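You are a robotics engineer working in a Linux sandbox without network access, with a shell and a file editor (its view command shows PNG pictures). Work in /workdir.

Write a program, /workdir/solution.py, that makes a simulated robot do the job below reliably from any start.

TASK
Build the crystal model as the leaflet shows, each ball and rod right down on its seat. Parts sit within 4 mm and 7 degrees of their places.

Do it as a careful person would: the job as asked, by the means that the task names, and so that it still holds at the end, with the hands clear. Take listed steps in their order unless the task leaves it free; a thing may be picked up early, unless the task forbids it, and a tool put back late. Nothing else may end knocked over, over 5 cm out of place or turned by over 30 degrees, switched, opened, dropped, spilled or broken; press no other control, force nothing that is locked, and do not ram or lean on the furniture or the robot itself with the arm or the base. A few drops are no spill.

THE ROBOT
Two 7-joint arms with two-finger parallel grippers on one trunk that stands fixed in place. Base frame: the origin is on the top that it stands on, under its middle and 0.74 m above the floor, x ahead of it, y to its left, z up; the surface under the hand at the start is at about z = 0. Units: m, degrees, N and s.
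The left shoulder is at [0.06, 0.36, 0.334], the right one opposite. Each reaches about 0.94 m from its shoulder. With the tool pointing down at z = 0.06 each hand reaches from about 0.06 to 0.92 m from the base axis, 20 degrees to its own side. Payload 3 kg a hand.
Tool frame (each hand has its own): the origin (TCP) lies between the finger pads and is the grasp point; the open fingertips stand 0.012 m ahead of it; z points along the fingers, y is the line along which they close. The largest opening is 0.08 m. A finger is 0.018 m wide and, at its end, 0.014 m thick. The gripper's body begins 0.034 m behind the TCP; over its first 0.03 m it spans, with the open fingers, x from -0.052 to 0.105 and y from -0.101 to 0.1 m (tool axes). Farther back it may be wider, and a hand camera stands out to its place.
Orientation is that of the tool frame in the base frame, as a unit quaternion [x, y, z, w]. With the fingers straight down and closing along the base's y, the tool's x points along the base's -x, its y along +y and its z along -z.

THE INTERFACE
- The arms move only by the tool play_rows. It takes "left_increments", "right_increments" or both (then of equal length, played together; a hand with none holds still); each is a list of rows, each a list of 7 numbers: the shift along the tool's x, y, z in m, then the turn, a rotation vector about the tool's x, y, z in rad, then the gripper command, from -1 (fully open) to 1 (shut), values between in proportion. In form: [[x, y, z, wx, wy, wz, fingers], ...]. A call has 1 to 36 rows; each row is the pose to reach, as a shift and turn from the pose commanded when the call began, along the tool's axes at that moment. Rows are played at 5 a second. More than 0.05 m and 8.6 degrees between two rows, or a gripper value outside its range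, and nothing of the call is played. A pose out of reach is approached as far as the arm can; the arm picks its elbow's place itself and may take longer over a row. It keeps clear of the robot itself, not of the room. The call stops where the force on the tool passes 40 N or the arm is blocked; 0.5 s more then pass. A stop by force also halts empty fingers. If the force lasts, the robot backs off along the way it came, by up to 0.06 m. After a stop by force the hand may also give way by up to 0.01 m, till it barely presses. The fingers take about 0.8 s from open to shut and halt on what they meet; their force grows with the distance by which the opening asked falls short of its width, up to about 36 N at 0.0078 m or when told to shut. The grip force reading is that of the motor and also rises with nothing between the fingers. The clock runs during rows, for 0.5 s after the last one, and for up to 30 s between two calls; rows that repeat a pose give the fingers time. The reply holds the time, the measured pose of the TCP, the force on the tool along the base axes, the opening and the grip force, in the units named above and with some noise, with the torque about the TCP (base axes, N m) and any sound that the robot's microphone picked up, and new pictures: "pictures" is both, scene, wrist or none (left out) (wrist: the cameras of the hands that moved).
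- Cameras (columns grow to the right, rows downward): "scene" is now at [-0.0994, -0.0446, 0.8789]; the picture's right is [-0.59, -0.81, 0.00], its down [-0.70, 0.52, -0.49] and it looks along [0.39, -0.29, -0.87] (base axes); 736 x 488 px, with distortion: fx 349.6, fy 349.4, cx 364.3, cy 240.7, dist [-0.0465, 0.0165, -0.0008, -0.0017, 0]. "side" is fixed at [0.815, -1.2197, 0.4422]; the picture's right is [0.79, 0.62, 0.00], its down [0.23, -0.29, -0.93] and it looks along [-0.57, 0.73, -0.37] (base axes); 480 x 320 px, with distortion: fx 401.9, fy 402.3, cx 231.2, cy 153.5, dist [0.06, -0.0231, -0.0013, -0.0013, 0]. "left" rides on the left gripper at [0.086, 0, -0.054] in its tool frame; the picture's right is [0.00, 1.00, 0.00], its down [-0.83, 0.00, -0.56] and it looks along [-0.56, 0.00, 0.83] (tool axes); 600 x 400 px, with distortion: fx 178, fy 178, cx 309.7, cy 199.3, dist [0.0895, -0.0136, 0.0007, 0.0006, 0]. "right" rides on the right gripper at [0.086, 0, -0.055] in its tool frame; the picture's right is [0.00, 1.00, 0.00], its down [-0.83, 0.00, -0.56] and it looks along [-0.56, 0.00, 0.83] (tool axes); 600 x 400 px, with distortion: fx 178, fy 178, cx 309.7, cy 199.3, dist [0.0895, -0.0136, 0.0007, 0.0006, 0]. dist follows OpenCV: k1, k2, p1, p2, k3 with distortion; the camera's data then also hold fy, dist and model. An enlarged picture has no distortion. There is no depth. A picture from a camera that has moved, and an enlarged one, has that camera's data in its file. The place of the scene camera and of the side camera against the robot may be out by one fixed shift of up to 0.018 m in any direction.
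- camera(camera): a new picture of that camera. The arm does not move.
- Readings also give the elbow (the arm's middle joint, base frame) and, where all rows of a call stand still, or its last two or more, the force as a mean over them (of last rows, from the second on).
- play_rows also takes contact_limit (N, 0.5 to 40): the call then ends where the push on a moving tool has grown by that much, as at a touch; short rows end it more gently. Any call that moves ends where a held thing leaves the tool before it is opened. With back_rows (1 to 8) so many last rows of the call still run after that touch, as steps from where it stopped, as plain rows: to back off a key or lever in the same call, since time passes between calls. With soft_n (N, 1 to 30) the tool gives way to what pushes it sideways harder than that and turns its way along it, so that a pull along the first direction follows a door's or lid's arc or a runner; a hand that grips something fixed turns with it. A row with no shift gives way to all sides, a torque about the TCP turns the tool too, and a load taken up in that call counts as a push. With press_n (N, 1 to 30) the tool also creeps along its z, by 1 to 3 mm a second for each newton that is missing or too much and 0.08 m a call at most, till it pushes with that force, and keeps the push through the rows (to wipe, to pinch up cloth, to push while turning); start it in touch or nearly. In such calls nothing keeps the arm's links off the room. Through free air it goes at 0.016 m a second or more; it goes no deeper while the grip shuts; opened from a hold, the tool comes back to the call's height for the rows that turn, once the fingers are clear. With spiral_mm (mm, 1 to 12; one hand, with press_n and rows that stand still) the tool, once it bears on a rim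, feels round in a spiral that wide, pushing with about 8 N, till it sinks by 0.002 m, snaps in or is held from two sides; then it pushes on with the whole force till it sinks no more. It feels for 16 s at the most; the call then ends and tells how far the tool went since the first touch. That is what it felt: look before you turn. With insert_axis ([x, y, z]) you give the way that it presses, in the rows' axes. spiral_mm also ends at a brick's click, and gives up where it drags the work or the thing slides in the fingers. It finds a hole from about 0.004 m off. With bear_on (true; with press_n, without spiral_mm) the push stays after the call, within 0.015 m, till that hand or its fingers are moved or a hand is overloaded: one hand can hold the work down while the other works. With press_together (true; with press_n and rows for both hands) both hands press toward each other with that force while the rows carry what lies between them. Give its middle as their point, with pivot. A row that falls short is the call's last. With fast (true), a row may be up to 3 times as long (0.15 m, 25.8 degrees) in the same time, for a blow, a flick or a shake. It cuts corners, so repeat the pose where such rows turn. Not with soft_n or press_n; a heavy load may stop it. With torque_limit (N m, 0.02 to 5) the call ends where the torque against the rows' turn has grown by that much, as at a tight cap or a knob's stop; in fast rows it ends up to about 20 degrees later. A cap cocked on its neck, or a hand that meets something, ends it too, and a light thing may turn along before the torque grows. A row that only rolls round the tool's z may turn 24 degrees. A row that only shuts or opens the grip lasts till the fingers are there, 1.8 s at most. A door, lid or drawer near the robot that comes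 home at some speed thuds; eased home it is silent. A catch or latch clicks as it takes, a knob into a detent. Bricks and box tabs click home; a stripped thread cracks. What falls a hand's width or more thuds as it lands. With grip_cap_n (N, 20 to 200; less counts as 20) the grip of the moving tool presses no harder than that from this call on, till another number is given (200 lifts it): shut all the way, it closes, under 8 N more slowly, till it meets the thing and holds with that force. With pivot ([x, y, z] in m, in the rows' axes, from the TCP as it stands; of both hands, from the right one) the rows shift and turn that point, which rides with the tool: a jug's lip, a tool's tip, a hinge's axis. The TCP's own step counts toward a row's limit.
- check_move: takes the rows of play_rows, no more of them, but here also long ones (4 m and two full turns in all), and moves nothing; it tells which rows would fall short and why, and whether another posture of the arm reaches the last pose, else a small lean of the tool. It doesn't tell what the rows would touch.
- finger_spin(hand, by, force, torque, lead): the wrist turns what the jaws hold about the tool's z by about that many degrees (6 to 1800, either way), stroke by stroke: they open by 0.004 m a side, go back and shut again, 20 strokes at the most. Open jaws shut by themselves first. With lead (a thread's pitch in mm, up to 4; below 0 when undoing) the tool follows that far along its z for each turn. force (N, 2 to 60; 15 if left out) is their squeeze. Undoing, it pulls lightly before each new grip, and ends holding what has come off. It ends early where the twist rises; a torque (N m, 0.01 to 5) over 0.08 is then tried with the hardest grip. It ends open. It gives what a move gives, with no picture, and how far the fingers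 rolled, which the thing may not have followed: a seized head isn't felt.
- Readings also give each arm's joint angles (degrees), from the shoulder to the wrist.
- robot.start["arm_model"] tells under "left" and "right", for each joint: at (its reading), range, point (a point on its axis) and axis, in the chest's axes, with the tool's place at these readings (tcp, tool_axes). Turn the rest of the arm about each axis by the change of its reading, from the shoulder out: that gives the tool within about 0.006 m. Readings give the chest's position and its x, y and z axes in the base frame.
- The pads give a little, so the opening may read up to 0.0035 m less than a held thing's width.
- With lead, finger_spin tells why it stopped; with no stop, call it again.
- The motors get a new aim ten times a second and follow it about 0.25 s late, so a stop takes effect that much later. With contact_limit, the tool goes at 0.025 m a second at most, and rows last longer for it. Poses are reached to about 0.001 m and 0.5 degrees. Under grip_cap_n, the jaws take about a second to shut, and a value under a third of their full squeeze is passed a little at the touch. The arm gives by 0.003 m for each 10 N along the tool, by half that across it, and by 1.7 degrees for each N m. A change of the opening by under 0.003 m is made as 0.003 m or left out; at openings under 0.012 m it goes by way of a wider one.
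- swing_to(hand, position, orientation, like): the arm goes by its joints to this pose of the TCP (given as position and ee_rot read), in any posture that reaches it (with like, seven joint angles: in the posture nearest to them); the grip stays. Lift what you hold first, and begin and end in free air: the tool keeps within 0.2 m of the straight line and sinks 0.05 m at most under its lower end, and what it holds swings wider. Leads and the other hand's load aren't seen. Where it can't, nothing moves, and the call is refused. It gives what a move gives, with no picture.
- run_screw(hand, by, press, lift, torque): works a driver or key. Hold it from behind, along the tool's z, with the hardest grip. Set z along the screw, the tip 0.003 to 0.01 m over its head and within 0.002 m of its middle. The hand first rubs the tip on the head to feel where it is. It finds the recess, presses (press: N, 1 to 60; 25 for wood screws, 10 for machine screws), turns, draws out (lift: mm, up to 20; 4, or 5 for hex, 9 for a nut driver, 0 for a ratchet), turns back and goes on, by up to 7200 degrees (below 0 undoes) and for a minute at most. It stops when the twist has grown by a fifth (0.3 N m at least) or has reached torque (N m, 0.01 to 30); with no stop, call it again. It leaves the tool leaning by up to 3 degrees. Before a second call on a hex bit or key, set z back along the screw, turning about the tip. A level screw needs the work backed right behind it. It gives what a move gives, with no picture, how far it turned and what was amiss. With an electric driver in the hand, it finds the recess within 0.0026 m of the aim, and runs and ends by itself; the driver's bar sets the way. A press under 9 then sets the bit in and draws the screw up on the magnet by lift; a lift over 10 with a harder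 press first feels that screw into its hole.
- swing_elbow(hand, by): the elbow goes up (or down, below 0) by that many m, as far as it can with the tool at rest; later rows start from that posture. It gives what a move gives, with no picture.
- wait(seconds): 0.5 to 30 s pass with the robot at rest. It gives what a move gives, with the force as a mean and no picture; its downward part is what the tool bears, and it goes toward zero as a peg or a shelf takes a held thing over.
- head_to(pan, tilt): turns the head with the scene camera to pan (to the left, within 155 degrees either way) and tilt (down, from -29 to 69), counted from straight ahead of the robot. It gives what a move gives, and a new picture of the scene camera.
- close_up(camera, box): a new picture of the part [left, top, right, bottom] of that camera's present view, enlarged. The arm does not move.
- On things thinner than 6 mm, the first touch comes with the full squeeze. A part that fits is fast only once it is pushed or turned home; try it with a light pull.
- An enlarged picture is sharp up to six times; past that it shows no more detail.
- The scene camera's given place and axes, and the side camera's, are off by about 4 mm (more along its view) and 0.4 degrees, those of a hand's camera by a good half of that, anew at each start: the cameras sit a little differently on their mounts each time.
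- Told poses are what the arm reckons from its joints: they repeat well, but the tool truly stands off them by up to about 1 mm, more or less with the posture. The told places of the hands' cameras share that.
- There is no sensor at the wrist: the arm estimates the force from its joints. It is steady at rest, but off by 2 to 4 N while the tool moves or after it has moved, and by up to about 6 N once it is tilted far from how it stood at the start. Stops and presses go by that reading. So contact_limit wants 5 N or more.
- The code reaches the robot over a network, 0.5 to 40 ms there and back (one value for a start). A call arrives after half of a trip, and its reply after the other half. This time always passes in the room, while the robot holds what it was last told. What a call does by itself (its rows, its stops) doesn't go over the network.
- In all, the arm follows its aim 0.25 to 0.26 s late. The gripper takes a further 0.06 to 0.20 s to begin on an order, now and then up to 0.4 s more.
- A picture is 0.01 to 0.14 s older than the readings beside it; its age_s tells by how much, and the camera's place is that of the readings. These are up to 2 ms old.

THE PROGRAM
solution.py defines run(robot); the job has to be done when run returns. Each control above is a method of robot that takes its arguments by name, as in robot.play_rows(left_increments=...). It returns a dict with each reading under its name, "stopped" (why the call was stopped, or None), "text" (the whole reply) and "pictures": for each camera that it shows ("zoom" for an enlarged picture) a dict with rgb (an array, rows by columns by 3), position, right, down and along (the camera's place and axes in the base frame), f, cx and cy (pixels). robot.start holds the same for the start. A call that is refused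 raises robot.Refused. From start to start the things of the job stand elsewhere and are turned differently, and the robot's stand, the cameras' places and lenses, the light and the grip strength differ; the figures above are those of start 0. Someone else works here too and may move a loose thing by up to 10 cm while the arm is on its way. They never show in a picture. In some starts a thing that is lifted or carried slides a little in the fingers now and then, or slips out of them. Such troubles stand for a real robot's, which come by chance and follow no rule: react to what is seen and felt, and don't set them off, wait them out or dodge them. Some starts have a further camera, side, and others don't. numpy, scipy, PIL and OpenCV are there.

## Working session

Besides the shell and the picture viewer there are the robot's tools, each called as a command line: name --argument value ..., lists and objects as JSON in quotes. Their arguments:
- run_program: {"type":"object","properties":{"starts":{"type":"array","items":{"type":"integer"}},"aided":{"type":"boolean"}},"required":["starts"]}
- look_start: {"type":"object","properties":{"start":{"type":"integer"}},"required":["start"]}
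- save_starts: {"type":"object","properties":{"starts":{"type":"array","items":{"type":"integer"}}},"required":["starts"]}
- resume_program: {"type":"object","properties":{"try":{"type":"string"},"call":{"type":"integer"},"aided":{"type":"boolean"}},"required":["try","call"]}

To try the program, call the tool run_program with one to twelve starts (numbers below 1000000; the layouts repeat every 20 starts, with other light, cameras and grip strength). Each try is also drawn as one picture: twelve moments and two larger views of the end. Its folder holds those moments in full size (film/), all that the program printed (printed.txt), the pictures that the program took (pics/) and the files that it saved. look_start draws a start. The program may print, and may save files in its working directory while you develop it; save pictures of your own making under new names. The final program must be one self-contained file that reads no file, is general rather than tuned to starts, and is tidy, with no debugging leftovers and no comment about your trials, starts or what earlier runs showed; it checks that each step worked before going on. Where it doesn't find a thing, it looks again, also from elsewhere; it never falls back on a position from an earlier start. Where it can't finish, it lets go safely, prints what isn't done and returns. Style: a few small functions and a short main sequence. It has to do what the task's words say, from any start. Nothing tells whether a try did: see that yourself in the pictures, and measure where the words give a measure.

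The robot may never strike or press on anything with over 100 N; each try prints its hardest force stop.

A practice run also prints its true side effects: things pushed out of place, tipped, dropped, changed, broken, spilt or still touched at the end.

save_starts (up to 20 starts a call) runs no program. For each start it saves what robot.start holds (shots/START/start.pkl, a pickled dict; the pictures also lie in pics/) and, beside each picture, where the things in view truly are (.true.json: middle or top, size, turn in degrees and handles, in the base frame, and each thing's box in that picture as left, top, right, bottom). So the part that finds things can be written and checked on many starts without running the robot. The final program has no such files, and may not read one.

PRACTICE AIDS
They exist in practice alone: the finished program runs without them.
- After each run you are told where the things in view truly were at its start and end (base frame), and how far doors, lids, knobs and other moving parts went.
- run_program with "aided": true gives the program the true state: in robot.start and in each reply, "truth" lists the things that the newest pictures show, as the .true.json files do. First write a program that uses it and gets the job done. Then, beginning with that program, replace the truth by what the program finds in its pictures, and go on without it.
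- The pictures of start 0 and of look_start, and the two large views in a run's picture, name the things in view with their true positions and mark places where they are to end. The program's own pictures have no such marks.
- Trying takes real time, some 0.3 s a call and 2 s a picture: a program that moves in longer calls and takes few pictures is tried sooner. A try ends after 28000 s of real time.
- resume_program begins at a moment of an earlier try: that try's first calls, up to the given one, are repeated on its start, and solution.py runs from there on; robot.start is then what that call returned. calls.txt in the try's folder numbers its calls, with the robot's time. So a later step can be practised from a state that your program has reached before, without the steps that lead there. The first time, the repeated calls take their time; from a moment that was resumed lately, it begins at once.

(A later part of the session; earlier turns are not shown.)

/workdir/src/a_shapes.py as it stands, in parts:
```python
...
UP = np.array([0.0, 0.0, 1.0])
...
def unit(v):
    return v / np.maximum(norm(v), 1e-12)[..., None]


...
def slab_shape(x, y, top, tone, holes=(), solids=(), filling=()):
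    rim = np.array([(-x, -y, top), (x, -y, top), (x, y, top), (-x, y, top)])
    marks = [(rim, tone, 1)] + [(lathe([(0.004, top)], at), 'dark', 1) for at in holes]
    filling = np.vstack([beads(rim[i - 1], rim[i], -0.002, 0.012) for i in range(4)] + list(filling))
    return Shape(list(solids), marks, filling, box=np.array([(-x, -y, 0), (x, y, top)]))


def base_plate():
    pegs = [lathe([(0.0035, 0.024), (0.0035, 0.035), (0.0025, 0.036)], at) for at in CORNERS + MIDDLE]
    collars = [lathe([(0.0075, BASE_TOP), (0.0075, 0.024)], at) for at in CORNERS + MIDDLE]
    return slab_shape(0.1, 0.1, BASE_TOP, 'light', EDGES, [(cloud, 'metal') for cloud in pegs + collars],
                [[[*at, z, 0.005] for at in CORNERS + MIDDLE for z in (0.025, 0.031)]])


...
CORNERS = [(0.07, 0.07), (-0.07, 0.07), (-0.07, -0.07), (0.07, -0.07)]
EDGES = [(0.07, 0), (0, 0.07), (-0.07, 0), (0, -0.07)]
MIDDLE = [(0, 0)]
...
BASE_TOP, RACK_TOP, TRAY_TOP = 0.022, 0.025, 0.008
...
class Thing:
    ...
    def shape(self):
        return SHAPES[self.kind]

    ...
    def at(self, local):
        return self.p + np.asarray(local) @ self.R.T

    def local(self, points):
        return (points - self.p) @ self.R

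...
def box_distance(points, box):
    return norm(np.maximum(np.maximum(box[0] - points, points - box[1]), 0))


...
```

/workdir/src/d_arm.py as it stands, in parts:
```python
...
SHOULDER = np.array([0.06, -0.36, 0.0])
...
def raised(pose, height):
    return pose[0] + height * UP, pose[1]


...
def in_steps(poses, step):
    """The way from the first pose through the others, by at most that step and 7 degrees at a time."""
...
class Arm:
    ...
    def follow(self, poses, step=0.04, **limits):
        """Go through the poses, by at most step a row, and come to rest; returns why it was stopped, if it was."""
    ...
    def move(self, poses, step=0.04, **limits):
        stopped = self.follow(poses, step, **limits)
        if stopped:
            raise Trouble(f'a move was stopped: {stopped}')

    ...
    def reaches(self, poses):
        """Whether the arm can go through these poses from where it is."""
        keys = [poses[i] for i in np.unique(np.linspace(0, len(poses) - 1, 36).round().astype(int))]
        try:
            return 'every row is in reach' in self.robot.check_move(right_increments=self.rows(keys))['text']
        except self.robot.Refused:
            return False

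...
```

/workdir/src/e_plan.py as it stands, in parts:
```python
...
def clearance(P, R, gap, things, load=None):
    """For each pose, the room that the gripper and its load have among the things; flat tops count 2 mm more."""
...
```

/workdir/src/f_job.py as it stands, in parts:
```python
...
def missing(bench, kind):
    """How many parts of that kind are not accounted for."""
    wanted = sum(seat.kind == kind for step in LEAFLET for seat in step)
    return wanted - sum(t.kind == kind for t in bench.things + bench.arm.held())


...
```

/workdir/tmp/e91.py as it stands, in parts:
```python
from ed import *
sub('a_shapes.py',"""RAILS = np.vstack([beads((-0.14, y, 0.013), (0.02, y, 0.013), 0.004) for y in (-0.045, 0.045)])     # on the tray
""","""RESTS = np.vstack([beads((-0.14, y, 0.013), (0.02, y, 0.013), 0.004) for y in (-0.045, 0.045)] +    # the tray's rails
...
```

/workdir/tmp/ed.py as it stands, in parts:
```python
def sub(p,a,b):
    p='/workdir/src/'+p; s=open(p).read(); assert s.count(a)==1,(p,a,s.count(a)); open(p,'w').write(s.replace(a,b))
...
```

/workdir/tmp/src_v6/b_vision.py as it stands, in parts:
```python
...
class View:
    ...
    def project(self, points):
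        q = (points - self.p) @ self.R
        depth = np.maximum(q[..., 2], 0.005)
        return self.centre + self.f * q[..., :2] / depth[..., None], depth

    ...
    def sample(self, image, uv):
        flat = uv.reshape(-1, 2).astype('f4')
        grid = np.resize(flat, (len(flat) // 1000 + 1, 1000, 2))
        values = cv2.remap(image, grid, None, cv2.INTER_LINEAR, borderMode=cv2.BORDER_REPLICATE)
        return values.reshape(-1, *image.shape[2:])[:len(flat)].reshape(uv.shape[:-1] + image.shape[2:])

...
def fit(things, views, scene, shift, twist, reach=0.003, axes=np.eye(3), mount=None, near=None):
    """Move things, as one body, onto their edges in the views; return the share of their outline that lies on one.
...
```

```bash
cd /workdir; cat src/b_vision.py; for f in src/[c-f]*.py; do awk 'length>120{print FILENAME":"FNR": "$0}' $f; done
```

```text
# ---------------------------------------------------------------- pictures

# Weights of log red, green and blue that give more on a surface of that tone than beside it.
TINTS = {'green': (-0.5, 1, -0.5), 'red': (1, -1, 0), 'blue': (-0.5, -0.5, 1), 'wood': (1, -0.5, -0.5),
         'light': (1, 0, 0), 'dark': (-0.4, -0.4, -0.2), 'metal': (0, 0, 0), 'bore': (0, 0, 0)}
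STEEL = (0.2, -1, 0.8)          # likewise for steel against the mat and the plates, whatever the shadows and highlights
CHROMA = {'green': (-0.6, -0.42), 'red': (1.0, -0.08), 'blue': (-0.35, 0.53)}      # log red/green, log blue/green


def camera_pose(picture):
    axes = np.array([picture[k] for k in ('right', 'down', 'along')]).T
    return np.array(picture['position']), Rot.from_matrix(axes).as_matrix()


class View:
    """An undistorted picture. mount corrects the camera's told place: a shift and a turn in its own axes."""

    def __init__(self, picture, mount, fingers=()):
        soft = cv2.GaussianBlur(picture['rgb'].astype('f4'), (0, 0), 0.8)
        self.root, self.log = np.sqrt(soft), np.log(soft + 4)
        steel = cv2.GaussianBlur(self.log @ np.float32(STEEL), (0, 0), 1.0)
        self.steel = np.maximum(steel, np.percentile(steel[::8, ::8], 40)).astype('f4')
        self.size = np.array(soft.shape[1::-1])
        self.f, self.centre = picture['f'], np.array([picture['cx'], picture['cy']])
        self.told, self.fingers = camera_pose(picture), fingers
        self.remount(mount)

    def remount(self, mount):
        self.p = self.told[0] + self.told[1] @ mount[:3]
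        self.R = self.told[1] @ Rot.from_rotvec(mount[3:]).as_matrix()

    def project(self, points):
        q = (points - self.p) @ self.R
        depth = np.maximum(q[..., 2], 0.005)
        return self.centre + self.f * q[..., :2] / depth[..., None], depth

    def rays(self, uv):
        return unit(np.c_[(uv - self.centre) / self.f, np.ones(len(uv))]) @ self.R.T

    def shows(self, uv, margin=3):
        return np.all((uv >= margin) & (uv <= self.size - 1 - margin), axis=-1)

    def tint(self, tone):
        return self.log @ np.float32(TINTS[tone])

    def patches(self, colour):
        chroma = self.log[..., ::2] - self.log[..., 1:2] + [0, 0.08]
        a, b = np.array(CHROMA[colour]) / norm(np.array(CHROMA[colour])) ** 2
        return (chroma @ [a, b] - 0.6 * np.abs(chroma @ [-b, a]) > 0.48).astype('u1')

    def sample(self, image, uv):
        flat = uv.reshape(-1, 2).astype('f4')
        grid = np.resize(flat, (len(flat) // 1000 + 1, 1000, 2))
        values = cv2.remap(image, grid, None, cv2.INTER_LINEAR, borderMode=cv2.BORDER_REPLICATE)
        return values.reshape(-1, *image.shape[2:])[:len(flat)].reshape(uv.shape[:-1] + image.shape[2:])

    def hull(self, cloud):
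        """The corners of a convex cloud's outline, in space and in the picture."""
        uv = self.project(cloud)[0]
        corners = cv2.convexHull(uv.astype('f4'), returnPoints=False).ravel()
        return cloud[corners], uv[corners]

    def cover(self, things):
        """A test of which points of a thing show in the picture, with these things and the fingers in the way.
        Points that are to show alone must have none of the things behind them either."""
        nearest, owner = np.full(self.size[::-1], 9.0, 'f4'), np.full(self.size[::-1], -2, 'f4')
        clouds = [(i, t.at(cloud)) for i, t in enumerate(things) for cloud, _ in t.shape.solids]
        clouds = [(self.project(c)[1].min(), i, c) for i, c in clouds + [(-2, cloud) for cloud in self.fingers]]
        for depth, i, cloud in sorted((c for c in clouds if c[0] > 0.01), key=lambda c: -c[0]):
            corners = np.round(self.hull(cloud)[1]).astype('i4')
            for image, value in ((nearest, float(depth)), (owner, i)):
                cv2.polylines(cv2.fillConvexPoly(image, corners, value), [corners], True, value, 4)
        slabs = [t for t in things if t.kind in ('base', 'rack')]

        def seen(thing, points, alone=False):
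            uv, depth = self.project(points)
            u, v = np.moveaxis(np.clip(np.round(uv), 0, self.size - 1).astype(int), -1, 0)
            own = owner[v, u] == (things.index(thing) if thing in things else -1)
            clear = self.shows(uv) & (own | (nearest[v, u] > (8 if alone else depth)))
            for slab in slabs:
                eye, q, (x, y, top) = slab.local(self.p), slab.local(points), slab.shape.box[1]
                crossing = eye + (q - eye) * (eye[2] - top) / np.maximum(eye[2] - q[..., 2:], 1e-6)
                clear &= (q[..., 2] > top - 0.001) | np.any(np.abs(crossing[..., :2]) > (x, y), axis=-1)
            return clear

        return seen

    def contrast(self, uv, normal, span):
        """How plainly an edge across the normal shows within span of each point, from 0 to 1."""
        along = normal[..., ::-1] * [1, -1]
        across, beside = (norm(self.sample(self.root, uv + span * d) - self.sample(self.root, uv - span * d))
                          for d in (normal, along))
        plain = np.maximum(across - beside, 0)
        return plain / (plain + 0.6)

    def edges(self, uv, normal, reach, tints):
        """How far along its normal the likeliest edge lies from each point, and its strength."""
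        t = np.arange(-np.ceil(reach) - 1, np.ceil(reach) + 1.1, 0.5)
        lines = uv[:, None] + t[:, None] * normal[:, None]
        along = (normal[:, ::-1] * [1, -1])[:, None]
        profile = sum(self.sample(self.root, lines + k * along) for k in (-1.5, 0, 1.5)) / 3
        slope = profile[:, 2:] - profile[:, :-2]
        strength = norm(slope) * (np.sum(slope / (profile[:, 1:-1] + 1) * tints[:, None], axis=2) <= 0)
        before, here, after = strength[:, :-2], strength[:, 1:-1], strength[:, 2:]
        merit = (here >= before) * (here > after) * here / (here + 0.8) * np.exp(-(t[2:-2] / reach) ** 2)
        best = np.arange(len(uv)), merit.argmax(axis=1)
        bend = np.maximum(2 * here[best] - before[best] - after[best], 1e-6)
        offset = t[2:-2][best[1]] + np.clip(0.25 * (after[best] - before[best]) / bend, -0.25, 0.25)
        return offset, here[best] * (merit[best] > 0)


def within(polygon, uv, margin=0.0):
    sides = unit(np.roll(polygon, -1, axis=0) - polygon)[:, ::-1] * [1, -1]
    return np.max(uv @ sides.T - np.sum(sides * polygon, axis=1), axis=1) < margin


def outline(view, thing, seen):
    """Rows for the visible points of a thing's outline and marks: place, normal in the picture, tone and piece."""
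    shape, rows = thing.shape, [np.zeros((0, 7))]
    hulls = [(cloud[:, 2].mean(), view.hull(thing.at(cloud))[1]) for cloud, _ in shape.solids]
    for i, (cloud, tone, side) in enumerate([(*solid, 0) for solid in shape.solids] + shape.marks):
        if side and shape.box is None and side * unit(view.p - thing.at(cloud[0])) @ thing.axis < 0.3:
            continue
        points, corners = view.hull(thing.at(cloud))
        depth = view.project(points)[1]
        if depth.max() < 0.02 or np.any(corners.min(axis=0) > view.size) or np.any(corners.max(axis=0) < 0):
            continue
        sides = np.roll(points, -1, axis=0) - points
        ends = np.r_[0, np.cumsum(norm(sides))]
        s = np.linspace(0, ends[-1], int(np.clip(ends[-1] * view.f / depth.mean() / 4, 16, 300)), endpoint=False)
        k = np.searchsorted(ends, s, 'right') - 1
        P = points[k] + (s - ends[k])[:, None] * unit(sides)[k]
        uv, keep = view.project(P)[0], seen(thing, P)
        for j, (z, hull) in enumerate(hulls):
            if j != i and side * (z - cloud[0, 2]) >= 0:
                keep &= ~within(hull, uv, 1.0)
        normal = unit(view.project(P + 0.001 * unit(sides)[k])[0] - uv)[:, ::-1] * [1, -1]
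        rows.append(np.c_[P, normal, np.tile([list(TINTS).index(tone), i], (len(P), 1))][keep])
    return np.vstack(rows)


def edge_equations(view, things, seen, reach, near):
    """For each outline point: its edge's offset and the reach in pixels, its weight, piece, and how motions shift it."""
    rows = np.vstack([outline(view, thing, seen) + np.eye(7)[6] * 100 * i for i, thing in enumerate(things)])
    if near is not None:
        rows = rows[norm(rows[:, :3] - near) < 0.026]
    if len(rows) < 8:
        return None
    P, normal, tones = rows[:, :3], rows[:, 3:5], np.eye(len(TINTS))[rows[:, 5].astype(int)]
    uv, depth = view.project(P)
    zoom, piece = view.f / depth, rows[:, 6].astype(int)
    reach = max(1.5, reach * np.median(zoom))
    offset, strength = view.edges(uv, normal, reach, tones @ list(TINTS.values()))
    weight = np.clip(strength / 0.3 - 0.5, 0, 1) * 15 / (np.bincount(piece)[piece] + 30) / (0.16 + (0.00015 * zoom) ** 2)
    slant = np.sum((uv - view.centre) * normal, axis=1) / view.f
    push = (np.c_[normal, -slant] * zoom[:, None]) @ view.R.T
    effect = np.c_[push, np.cross(P - things[0].p, push), -push @ view.R, -np.cross(P - view.p, push) @ view.R,
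                   tones * zoom[:, None]]
    return offset, np.full(len(P), reach), weight, piece, effect


def fit(things, views, scene, shift, twist, reach=0.003, axes=np.eye(3), mount=None, near=None):
    """Move things, as one body, onto their edges in the views; return the share of their outline that lies on one.

    shift (m) and twist (degrees) tell how far they may be off along and about the axes. A given mount is refined too.
    Where near is given, only the outline close to that point counts. The edges of each tone may all lie a little
    inside or outside, as shiny rims do. In the share, small pieces count almost as much as large ones.
    """
    covers = [view.cover(scene) for view in views]
    spread = np.r_[np.ones(3) * shift, np.ones(3) * np.radians(twist),
                   np.repeat([0.0025, 0.004], 3) * (mount is not None), np.full(len(TINTS), 0.00015)]
    scale = np.diag(spread)
    scale[:6, :6] = np.kron(np.eye(2), axes) * spread[:6]
    total = 0 * spread
    for width in np.geomspace(reach, 0.0004, 7):
        found = [e for e in (edge_equations(v, things, seen, width, near) for v, seen in zip(views, covers)) if e]
        if not found:
            return 0.0
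        offset, pixels, weight, piece, effect = (np.concatenate(column) for column in zip(*found))
        effect, step = effect @ scale, 0 * spread
        for _ in range(6):
            miss = offset - effect @ step
            w = weight / (1 + (miss / (0.35 * pixels)) ** 2) ** 2
            step = np.linalg.solve(effect.T * w @ effect + np.eye(len(step)), effect.T * w @ offset - total)
        total[:12], motion = total[:12] + step[:12], scale @ step
        pivot, R = things[0].p, Rot.from_rotvec(motion[3:6]).as_matrix()
        for thing in things:
            thing.p, thing.R = pivot + motion[:3] + R @ (thing.p - pivot), R @ thing.R
        if mount is not None:
            mount += motion[6:12]
            for view in views:
                view.remount(mount)
    return np.average((weight > 0) & (np.abs(miss) < 0.6 * pixels), weights=1 / (np.bincount(piece)[piece] + 20))
src/c_find.py:36:                 sights.append((way, 1.04 * radius + np.degrees(1 / view.f)))      # a ball's rim mirrors its surroundings
src/c_find.py:111:             tints = [view.sample(view.steel, view.project(points + r * unit(side))[0]) for r in (-0.007, -0.002, 0.002, 0.007)]
src/c_find.py:154:         a, b = spots[np.random.default_rng(0).permutation(cKDTree(spots).query_pairs(0.1, output_type='ndarray'))[:30000].T]
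src/c_find.py:268:             share = [fit([frame], views, scene, (0.004, 0.004, tilt / 500), (tilt, tilt, 2), r) for r in (0.008, 0.003)][-1]
src/d_arm.py:45:     """A pose as its distance and bearing from the arm's column, its height, its yaw against that bearing, and its lean."""
src/d_arm.py:96:         way = np.c_[p - self.points[0] - levers[0], Rot.from_matrix(R @ (frames[-1] @ self.R).swapaxes(1, 2)).as_rotvec()]
src/e_plan.py:16:     pose, sphere = np.nonzero((np.abs(local[..., 0] - 0.025) < 0.13) & (np.abs(local[..., 1]) < 0.15) & (local[..., 2] < 0.06))
src/e_plan.py:18:     np.minimum.at(room, pose, np.min([box_distance(local[pose, sphere], box) for box in boxes], axis=0) - spheres[sphere, 3])
src/e_plan.py:30:     cost = (np.maximum(0.3 - wrist, 0) / 0.03) ** 2 + (np.maximum(wrist - 0.68, 0) / 0.05) ** 2 + ((yaw - 40) / 150) ** 4
src/e_plan.py:132:     hits = np.array([np.min([clearance(P + z * UP, R, max(gaps), [t]) for z in (0, 0.02, 0.05)], axis=0) < 0.006 for t in tall])
src/e_plan.py:137:     """Options, each led by its cost, in the order of that plus their toil, which is only worked out as far as needed."""
src/f_job.py:128:         upright, leaning = (fit([t], views, bench.things + [t], (0.001, 0.001, 0.0005), t is aslant, 0.002) for t in (rod, aslant))
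src/f_job.py:130:     return sorted((rod for rod in shares if shares[rod] > 0.5), key=shares.get, reverse=True)[:missing(bench, 'corner rod')]
src/f_job.py:218:     heights = [0] * bool(shape.radius) + [0.014 - shape.foot] * bool(shape.stems) + [shape.foot - 0.01] * bool(shape.hold)
src/f_job.py:410:         arm.move([raised(pose, seat.depth + height + 0.005), raised(pose, seat.depth + height)], 0.005, contact_limit=14)
src/f_job.py:527:         ways = (in_steps([(p, R), (p + 0.06 * UP + out * unit(p - SHOULDER) * [1, 1, 0], R)], 0.015) for out in (0, 0.015, 0.03, 0.06))
```

```bash
cd /workdir/tmp; cat > e94.py <<'E'
from ed import *
sub('b_vision.py','''"""For each outline point: its edge's offset and the reach in pixels, its weight, piece, and how motions shift it."""''','''"""For each outline point: its edge's offset and the reach in pixels, its weight, piece and how motions move it."""''')
sub('b_vision.py','''    weight = np.clip(strength / 0.3 - 0.5, 0, 1) * 15 / (np.bincount(piece)[piece] + 30) / (0.16 + (0.00015 * zoom) ** 2)
''','''    variance = 0.16 + (0.00015 * zoom) ** 2
    weight = np.clip(strength / 0.3 - 0.5, 0, 1) * 15 / (np.bincount(piece)[piece] + 30) / variance
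''')
sub('c_find.py','''      # a ball's rim mirrors its surroundings''','''      # its rim mirrors the surroundings''')
sub('c_find.py','''            tints = [view.sample(view.steel, view.project(points + r * unit(side))[0]) for r in (-0.007, -0.002, 0.002, 0.007)]
''','''            tints = [view.sample(view.steel, view.project(points + r * unit(side))[0])
                     for r in (-0.007, -0.002, 0.002, 0.007)]
''')
sub('c_find.py','''        a, b = spots[np.random.default_rng(0).permutation(cKDTree(spots).query_pairs(0.1, output_type='ndarray'))[:30000].T]
''','''        pairs = cKDTree(spots).query_pairs(0.1, output_type='ndarray')
        a, b = spots[np.random.default_rng(0).permutation(pairs)[:30000].T]
''')
sub('c_find.py','''            share = [fit([frame], views, scene, (0.004, 0.004, tilt / 500), (tilt, tilt, 2), r) for r in (0.008, 0.003)][-1]
''','''            for reach in (0.008, 0.003):
                share = fit([frame], views, scene, (0.004, 0.004, tilt / 500), (tilt, tilt, 2), reach)
''')
sub('d_arm.py','''its height, its yaw against that bearing, and its lean."""''','''its height, its wrist's yaw and its lean."""''')
sub('d_arm.py','''        way = np.c_[p - self.points[0] - levers[0], Rot.from_matrix(R @ (frames[-1] @ self.R).swapaxes(1, 2)).as_rotvec()]
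''','''        spin = Rot.from_matrix(R @ (frames[-1] @ self.R).swapaxes(1, 2)).as_rotvec()
        way = np.c_[p - self.points[0] - levers[0], spin]
''')
sub('e_plan.py','''    pose, sphere = np.nonzero((np.abs(local[..., 0] - 0.025) < 0.13) & (np.abs(local[..., 1]) < 0.15) & (local[..., 2] < 0.06))
    room = np.full(len(P), 0.04)
    np.minimum.at(room, pose, np.min([box_distance(local[pose, sphere], box) for box in boxes], axis=0) - spheres[sphere, 3])
''','''    close = (np.abs(local[..., 0] - 0.025) < 0.13) & (np.abs(local[..., 1]) < 0.15) & (local[..., 2] < 0.06)
    (pose, sphere), room = np.nonzero(close), np.full(len(P), 0.04)
    np.minimum.at(room, pose, np.min([box_distance(local[close], box) for box in boxes], axis=0) - spheres[sphere, 3])
''')
sub('e_plan.py','''    cost = (np.maximum(0.3 - wrist, 0) / 0.03) ** 2 + (np.maximum(wrist - 0.68, 0) / 0.05) ** 2 + ((yaw - 40) / 150) ** 4
''','''    cost = (np.maximum(0.3 - wrist, 0) / 0.03) ** 2 + (np.maximum(wrist - 0.68, 0) / 0.05) ** 2
    cost += ((yaw - 40) / 150) ** 4
''')
sub('e_plan.py','''    hits = np.array([np.min([clearance(P + z * UP, R, max(gaps), [t]) for z in (0, 0.02, 0.05)], axis=0) < 0.006 for t in tall])
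''','''    hits = np.min([[clearance(P + lift * UP, R, max(gaps), [t]) for t in tall] for lift in (0, 0.02, 0.05)], 0) < 0.006
''')
sub('e_plan.py','''in the order of that plus their toil, which is only worked out as far as needed."""''','''in the order of that plus their toil, which is worked out as needed."""''')
sub('f_job.py','''        upright, leaning = (fit([t], views, bench.things + [t], (0.001, 0.001, 0.0005), t is aslant, 0.002) for t in (rod, aslant))
''','''        upright, leaning = (fit([t], views, bench.things + [t], (0.001, 0.001, 0.0005), t is aslant, 0.002)
                            for t in (rod, aslant))
''')
sub('f_job.py','''    return sorted((rod for rod in shares if shares[rod] > 0.5), key=shares.get, reverse=True)[:missing(bench, 'corner rod')]
''','''    rods = sorted((rod for rod in shares if shares[rod] > 0.5), key=shares.get, reverse=True)
    return rods[:missing(bench, 'corner rod')]
''')
sub('f_job.py','''    heights = [0] * bool(shape.radius) + [0.014 - shape.foot] * bool(shape.stems) + [shape.foot - 0.01] * bool(shape.hold)
    spots = [((0, 0, z), 0.021) for z in heights] or [((*at, 0), 0.035) for at in CORNERS]
''','''    heights = itertools.compress((0, 0.014 - shape.foot, shape.foot - 0.01), (shape.radius, shape.stems, shape.hold))
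    spots = [((0, 0, z), 0.021) for z in heights] or [((*at, 0), 0.035) for at in CORNERS]
''')
sub('f_job.py','''        arm.move([raised(pose, seat.depth + height + 0.005), raised(pose, seat.depth + height)], 0.005, contact_limit=14)
''','''        arm.move([raised(pose, seat.depth + height + lift) for lift in (0.005, 0)], 0.005, contact_limit=14)
''')
sub('f_job.py','''        ways = (in_steps([(p, R), (p + 0.06 * UP + out * unit(p - SHOULDER) * [1, 1, 0], R)], 0.015) for out in (0, 0.015, 0.03, 0.06))
        for way in itertools.islice(filter(arm.reaches, ways), 1):
            arm.follow(way)
''','''        for out in (0, 0.015, 0.03, 0.06):
            way = in_steps([(p, R), (p + 0.06 * UP + out * unit(p - SHOULDER) * [1, 1, 0], R)], 0.015)
            if arm.reaches(way):
                arm.follow(way)
                break
''')
sub('a_shapes.py','''    return slab_shape(0.1, 0.1, BASE_TOP, 'light', EDGES, [(cloud, 'metal') for cloud in pegs + collars],
                [[[*at, z, 0.005] for at in CORNERS + MIDDLE for z in (0.025, 0.031)]])''','''    filling = [[*at, z, 0.005] for at in CORNERS + MIDDLE for z in (0.025, 0.031)]
    return slab_shape(0.1, 0.1, BASE_TOP, 'light', EDGES, [(cloud, 'metal') for cloud in pegs + collars], [filling])''')
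E
python3 e94.py; cd ..; awk 'length>120{print FILENAME":"FNR": "$0}' src/*.py; bash dev/mk.sh clean; python3 -m pyflakes solution.py 2>&1 | head; (H=1 timeout 300 python3 tmp/t21.py 3 2>&1 | tail -3 | cut -c1-300) & (H=1 timeout 300 python3 tmp/t21.py 9 2>&1 | tail -3 | cut -c1-300); wait
```

```text
1677 solution.py
python3.13: No module named pyflakes
9 cpu 77 t 533 held 319 swings 12 loaded 1 miss 2.2 built 20 5 6 5 3 g36/168 g12/169 r12/167 g6/166 g0/158 c18/167 s48/167 s21/168 s0/170 s0/167 c42/170 c24/166 c18/161 c24/147 f0/166 g36/168 g12/169 r12/169 g0/170 g0/160
3 cpu 85 t 514 held 314 swings 12 loaded 0 miss 0.9 built 20 5 6 5 3 g48/166 g24/168 r18/170 g12/167 g0/163 c18/171 s35/173 s26/170 s12/167 s0/171 c42/170 c30/165 c18/164 c24/152 f0/171 g48/167 g18/171 r18/170 g12/169 g0/165
```

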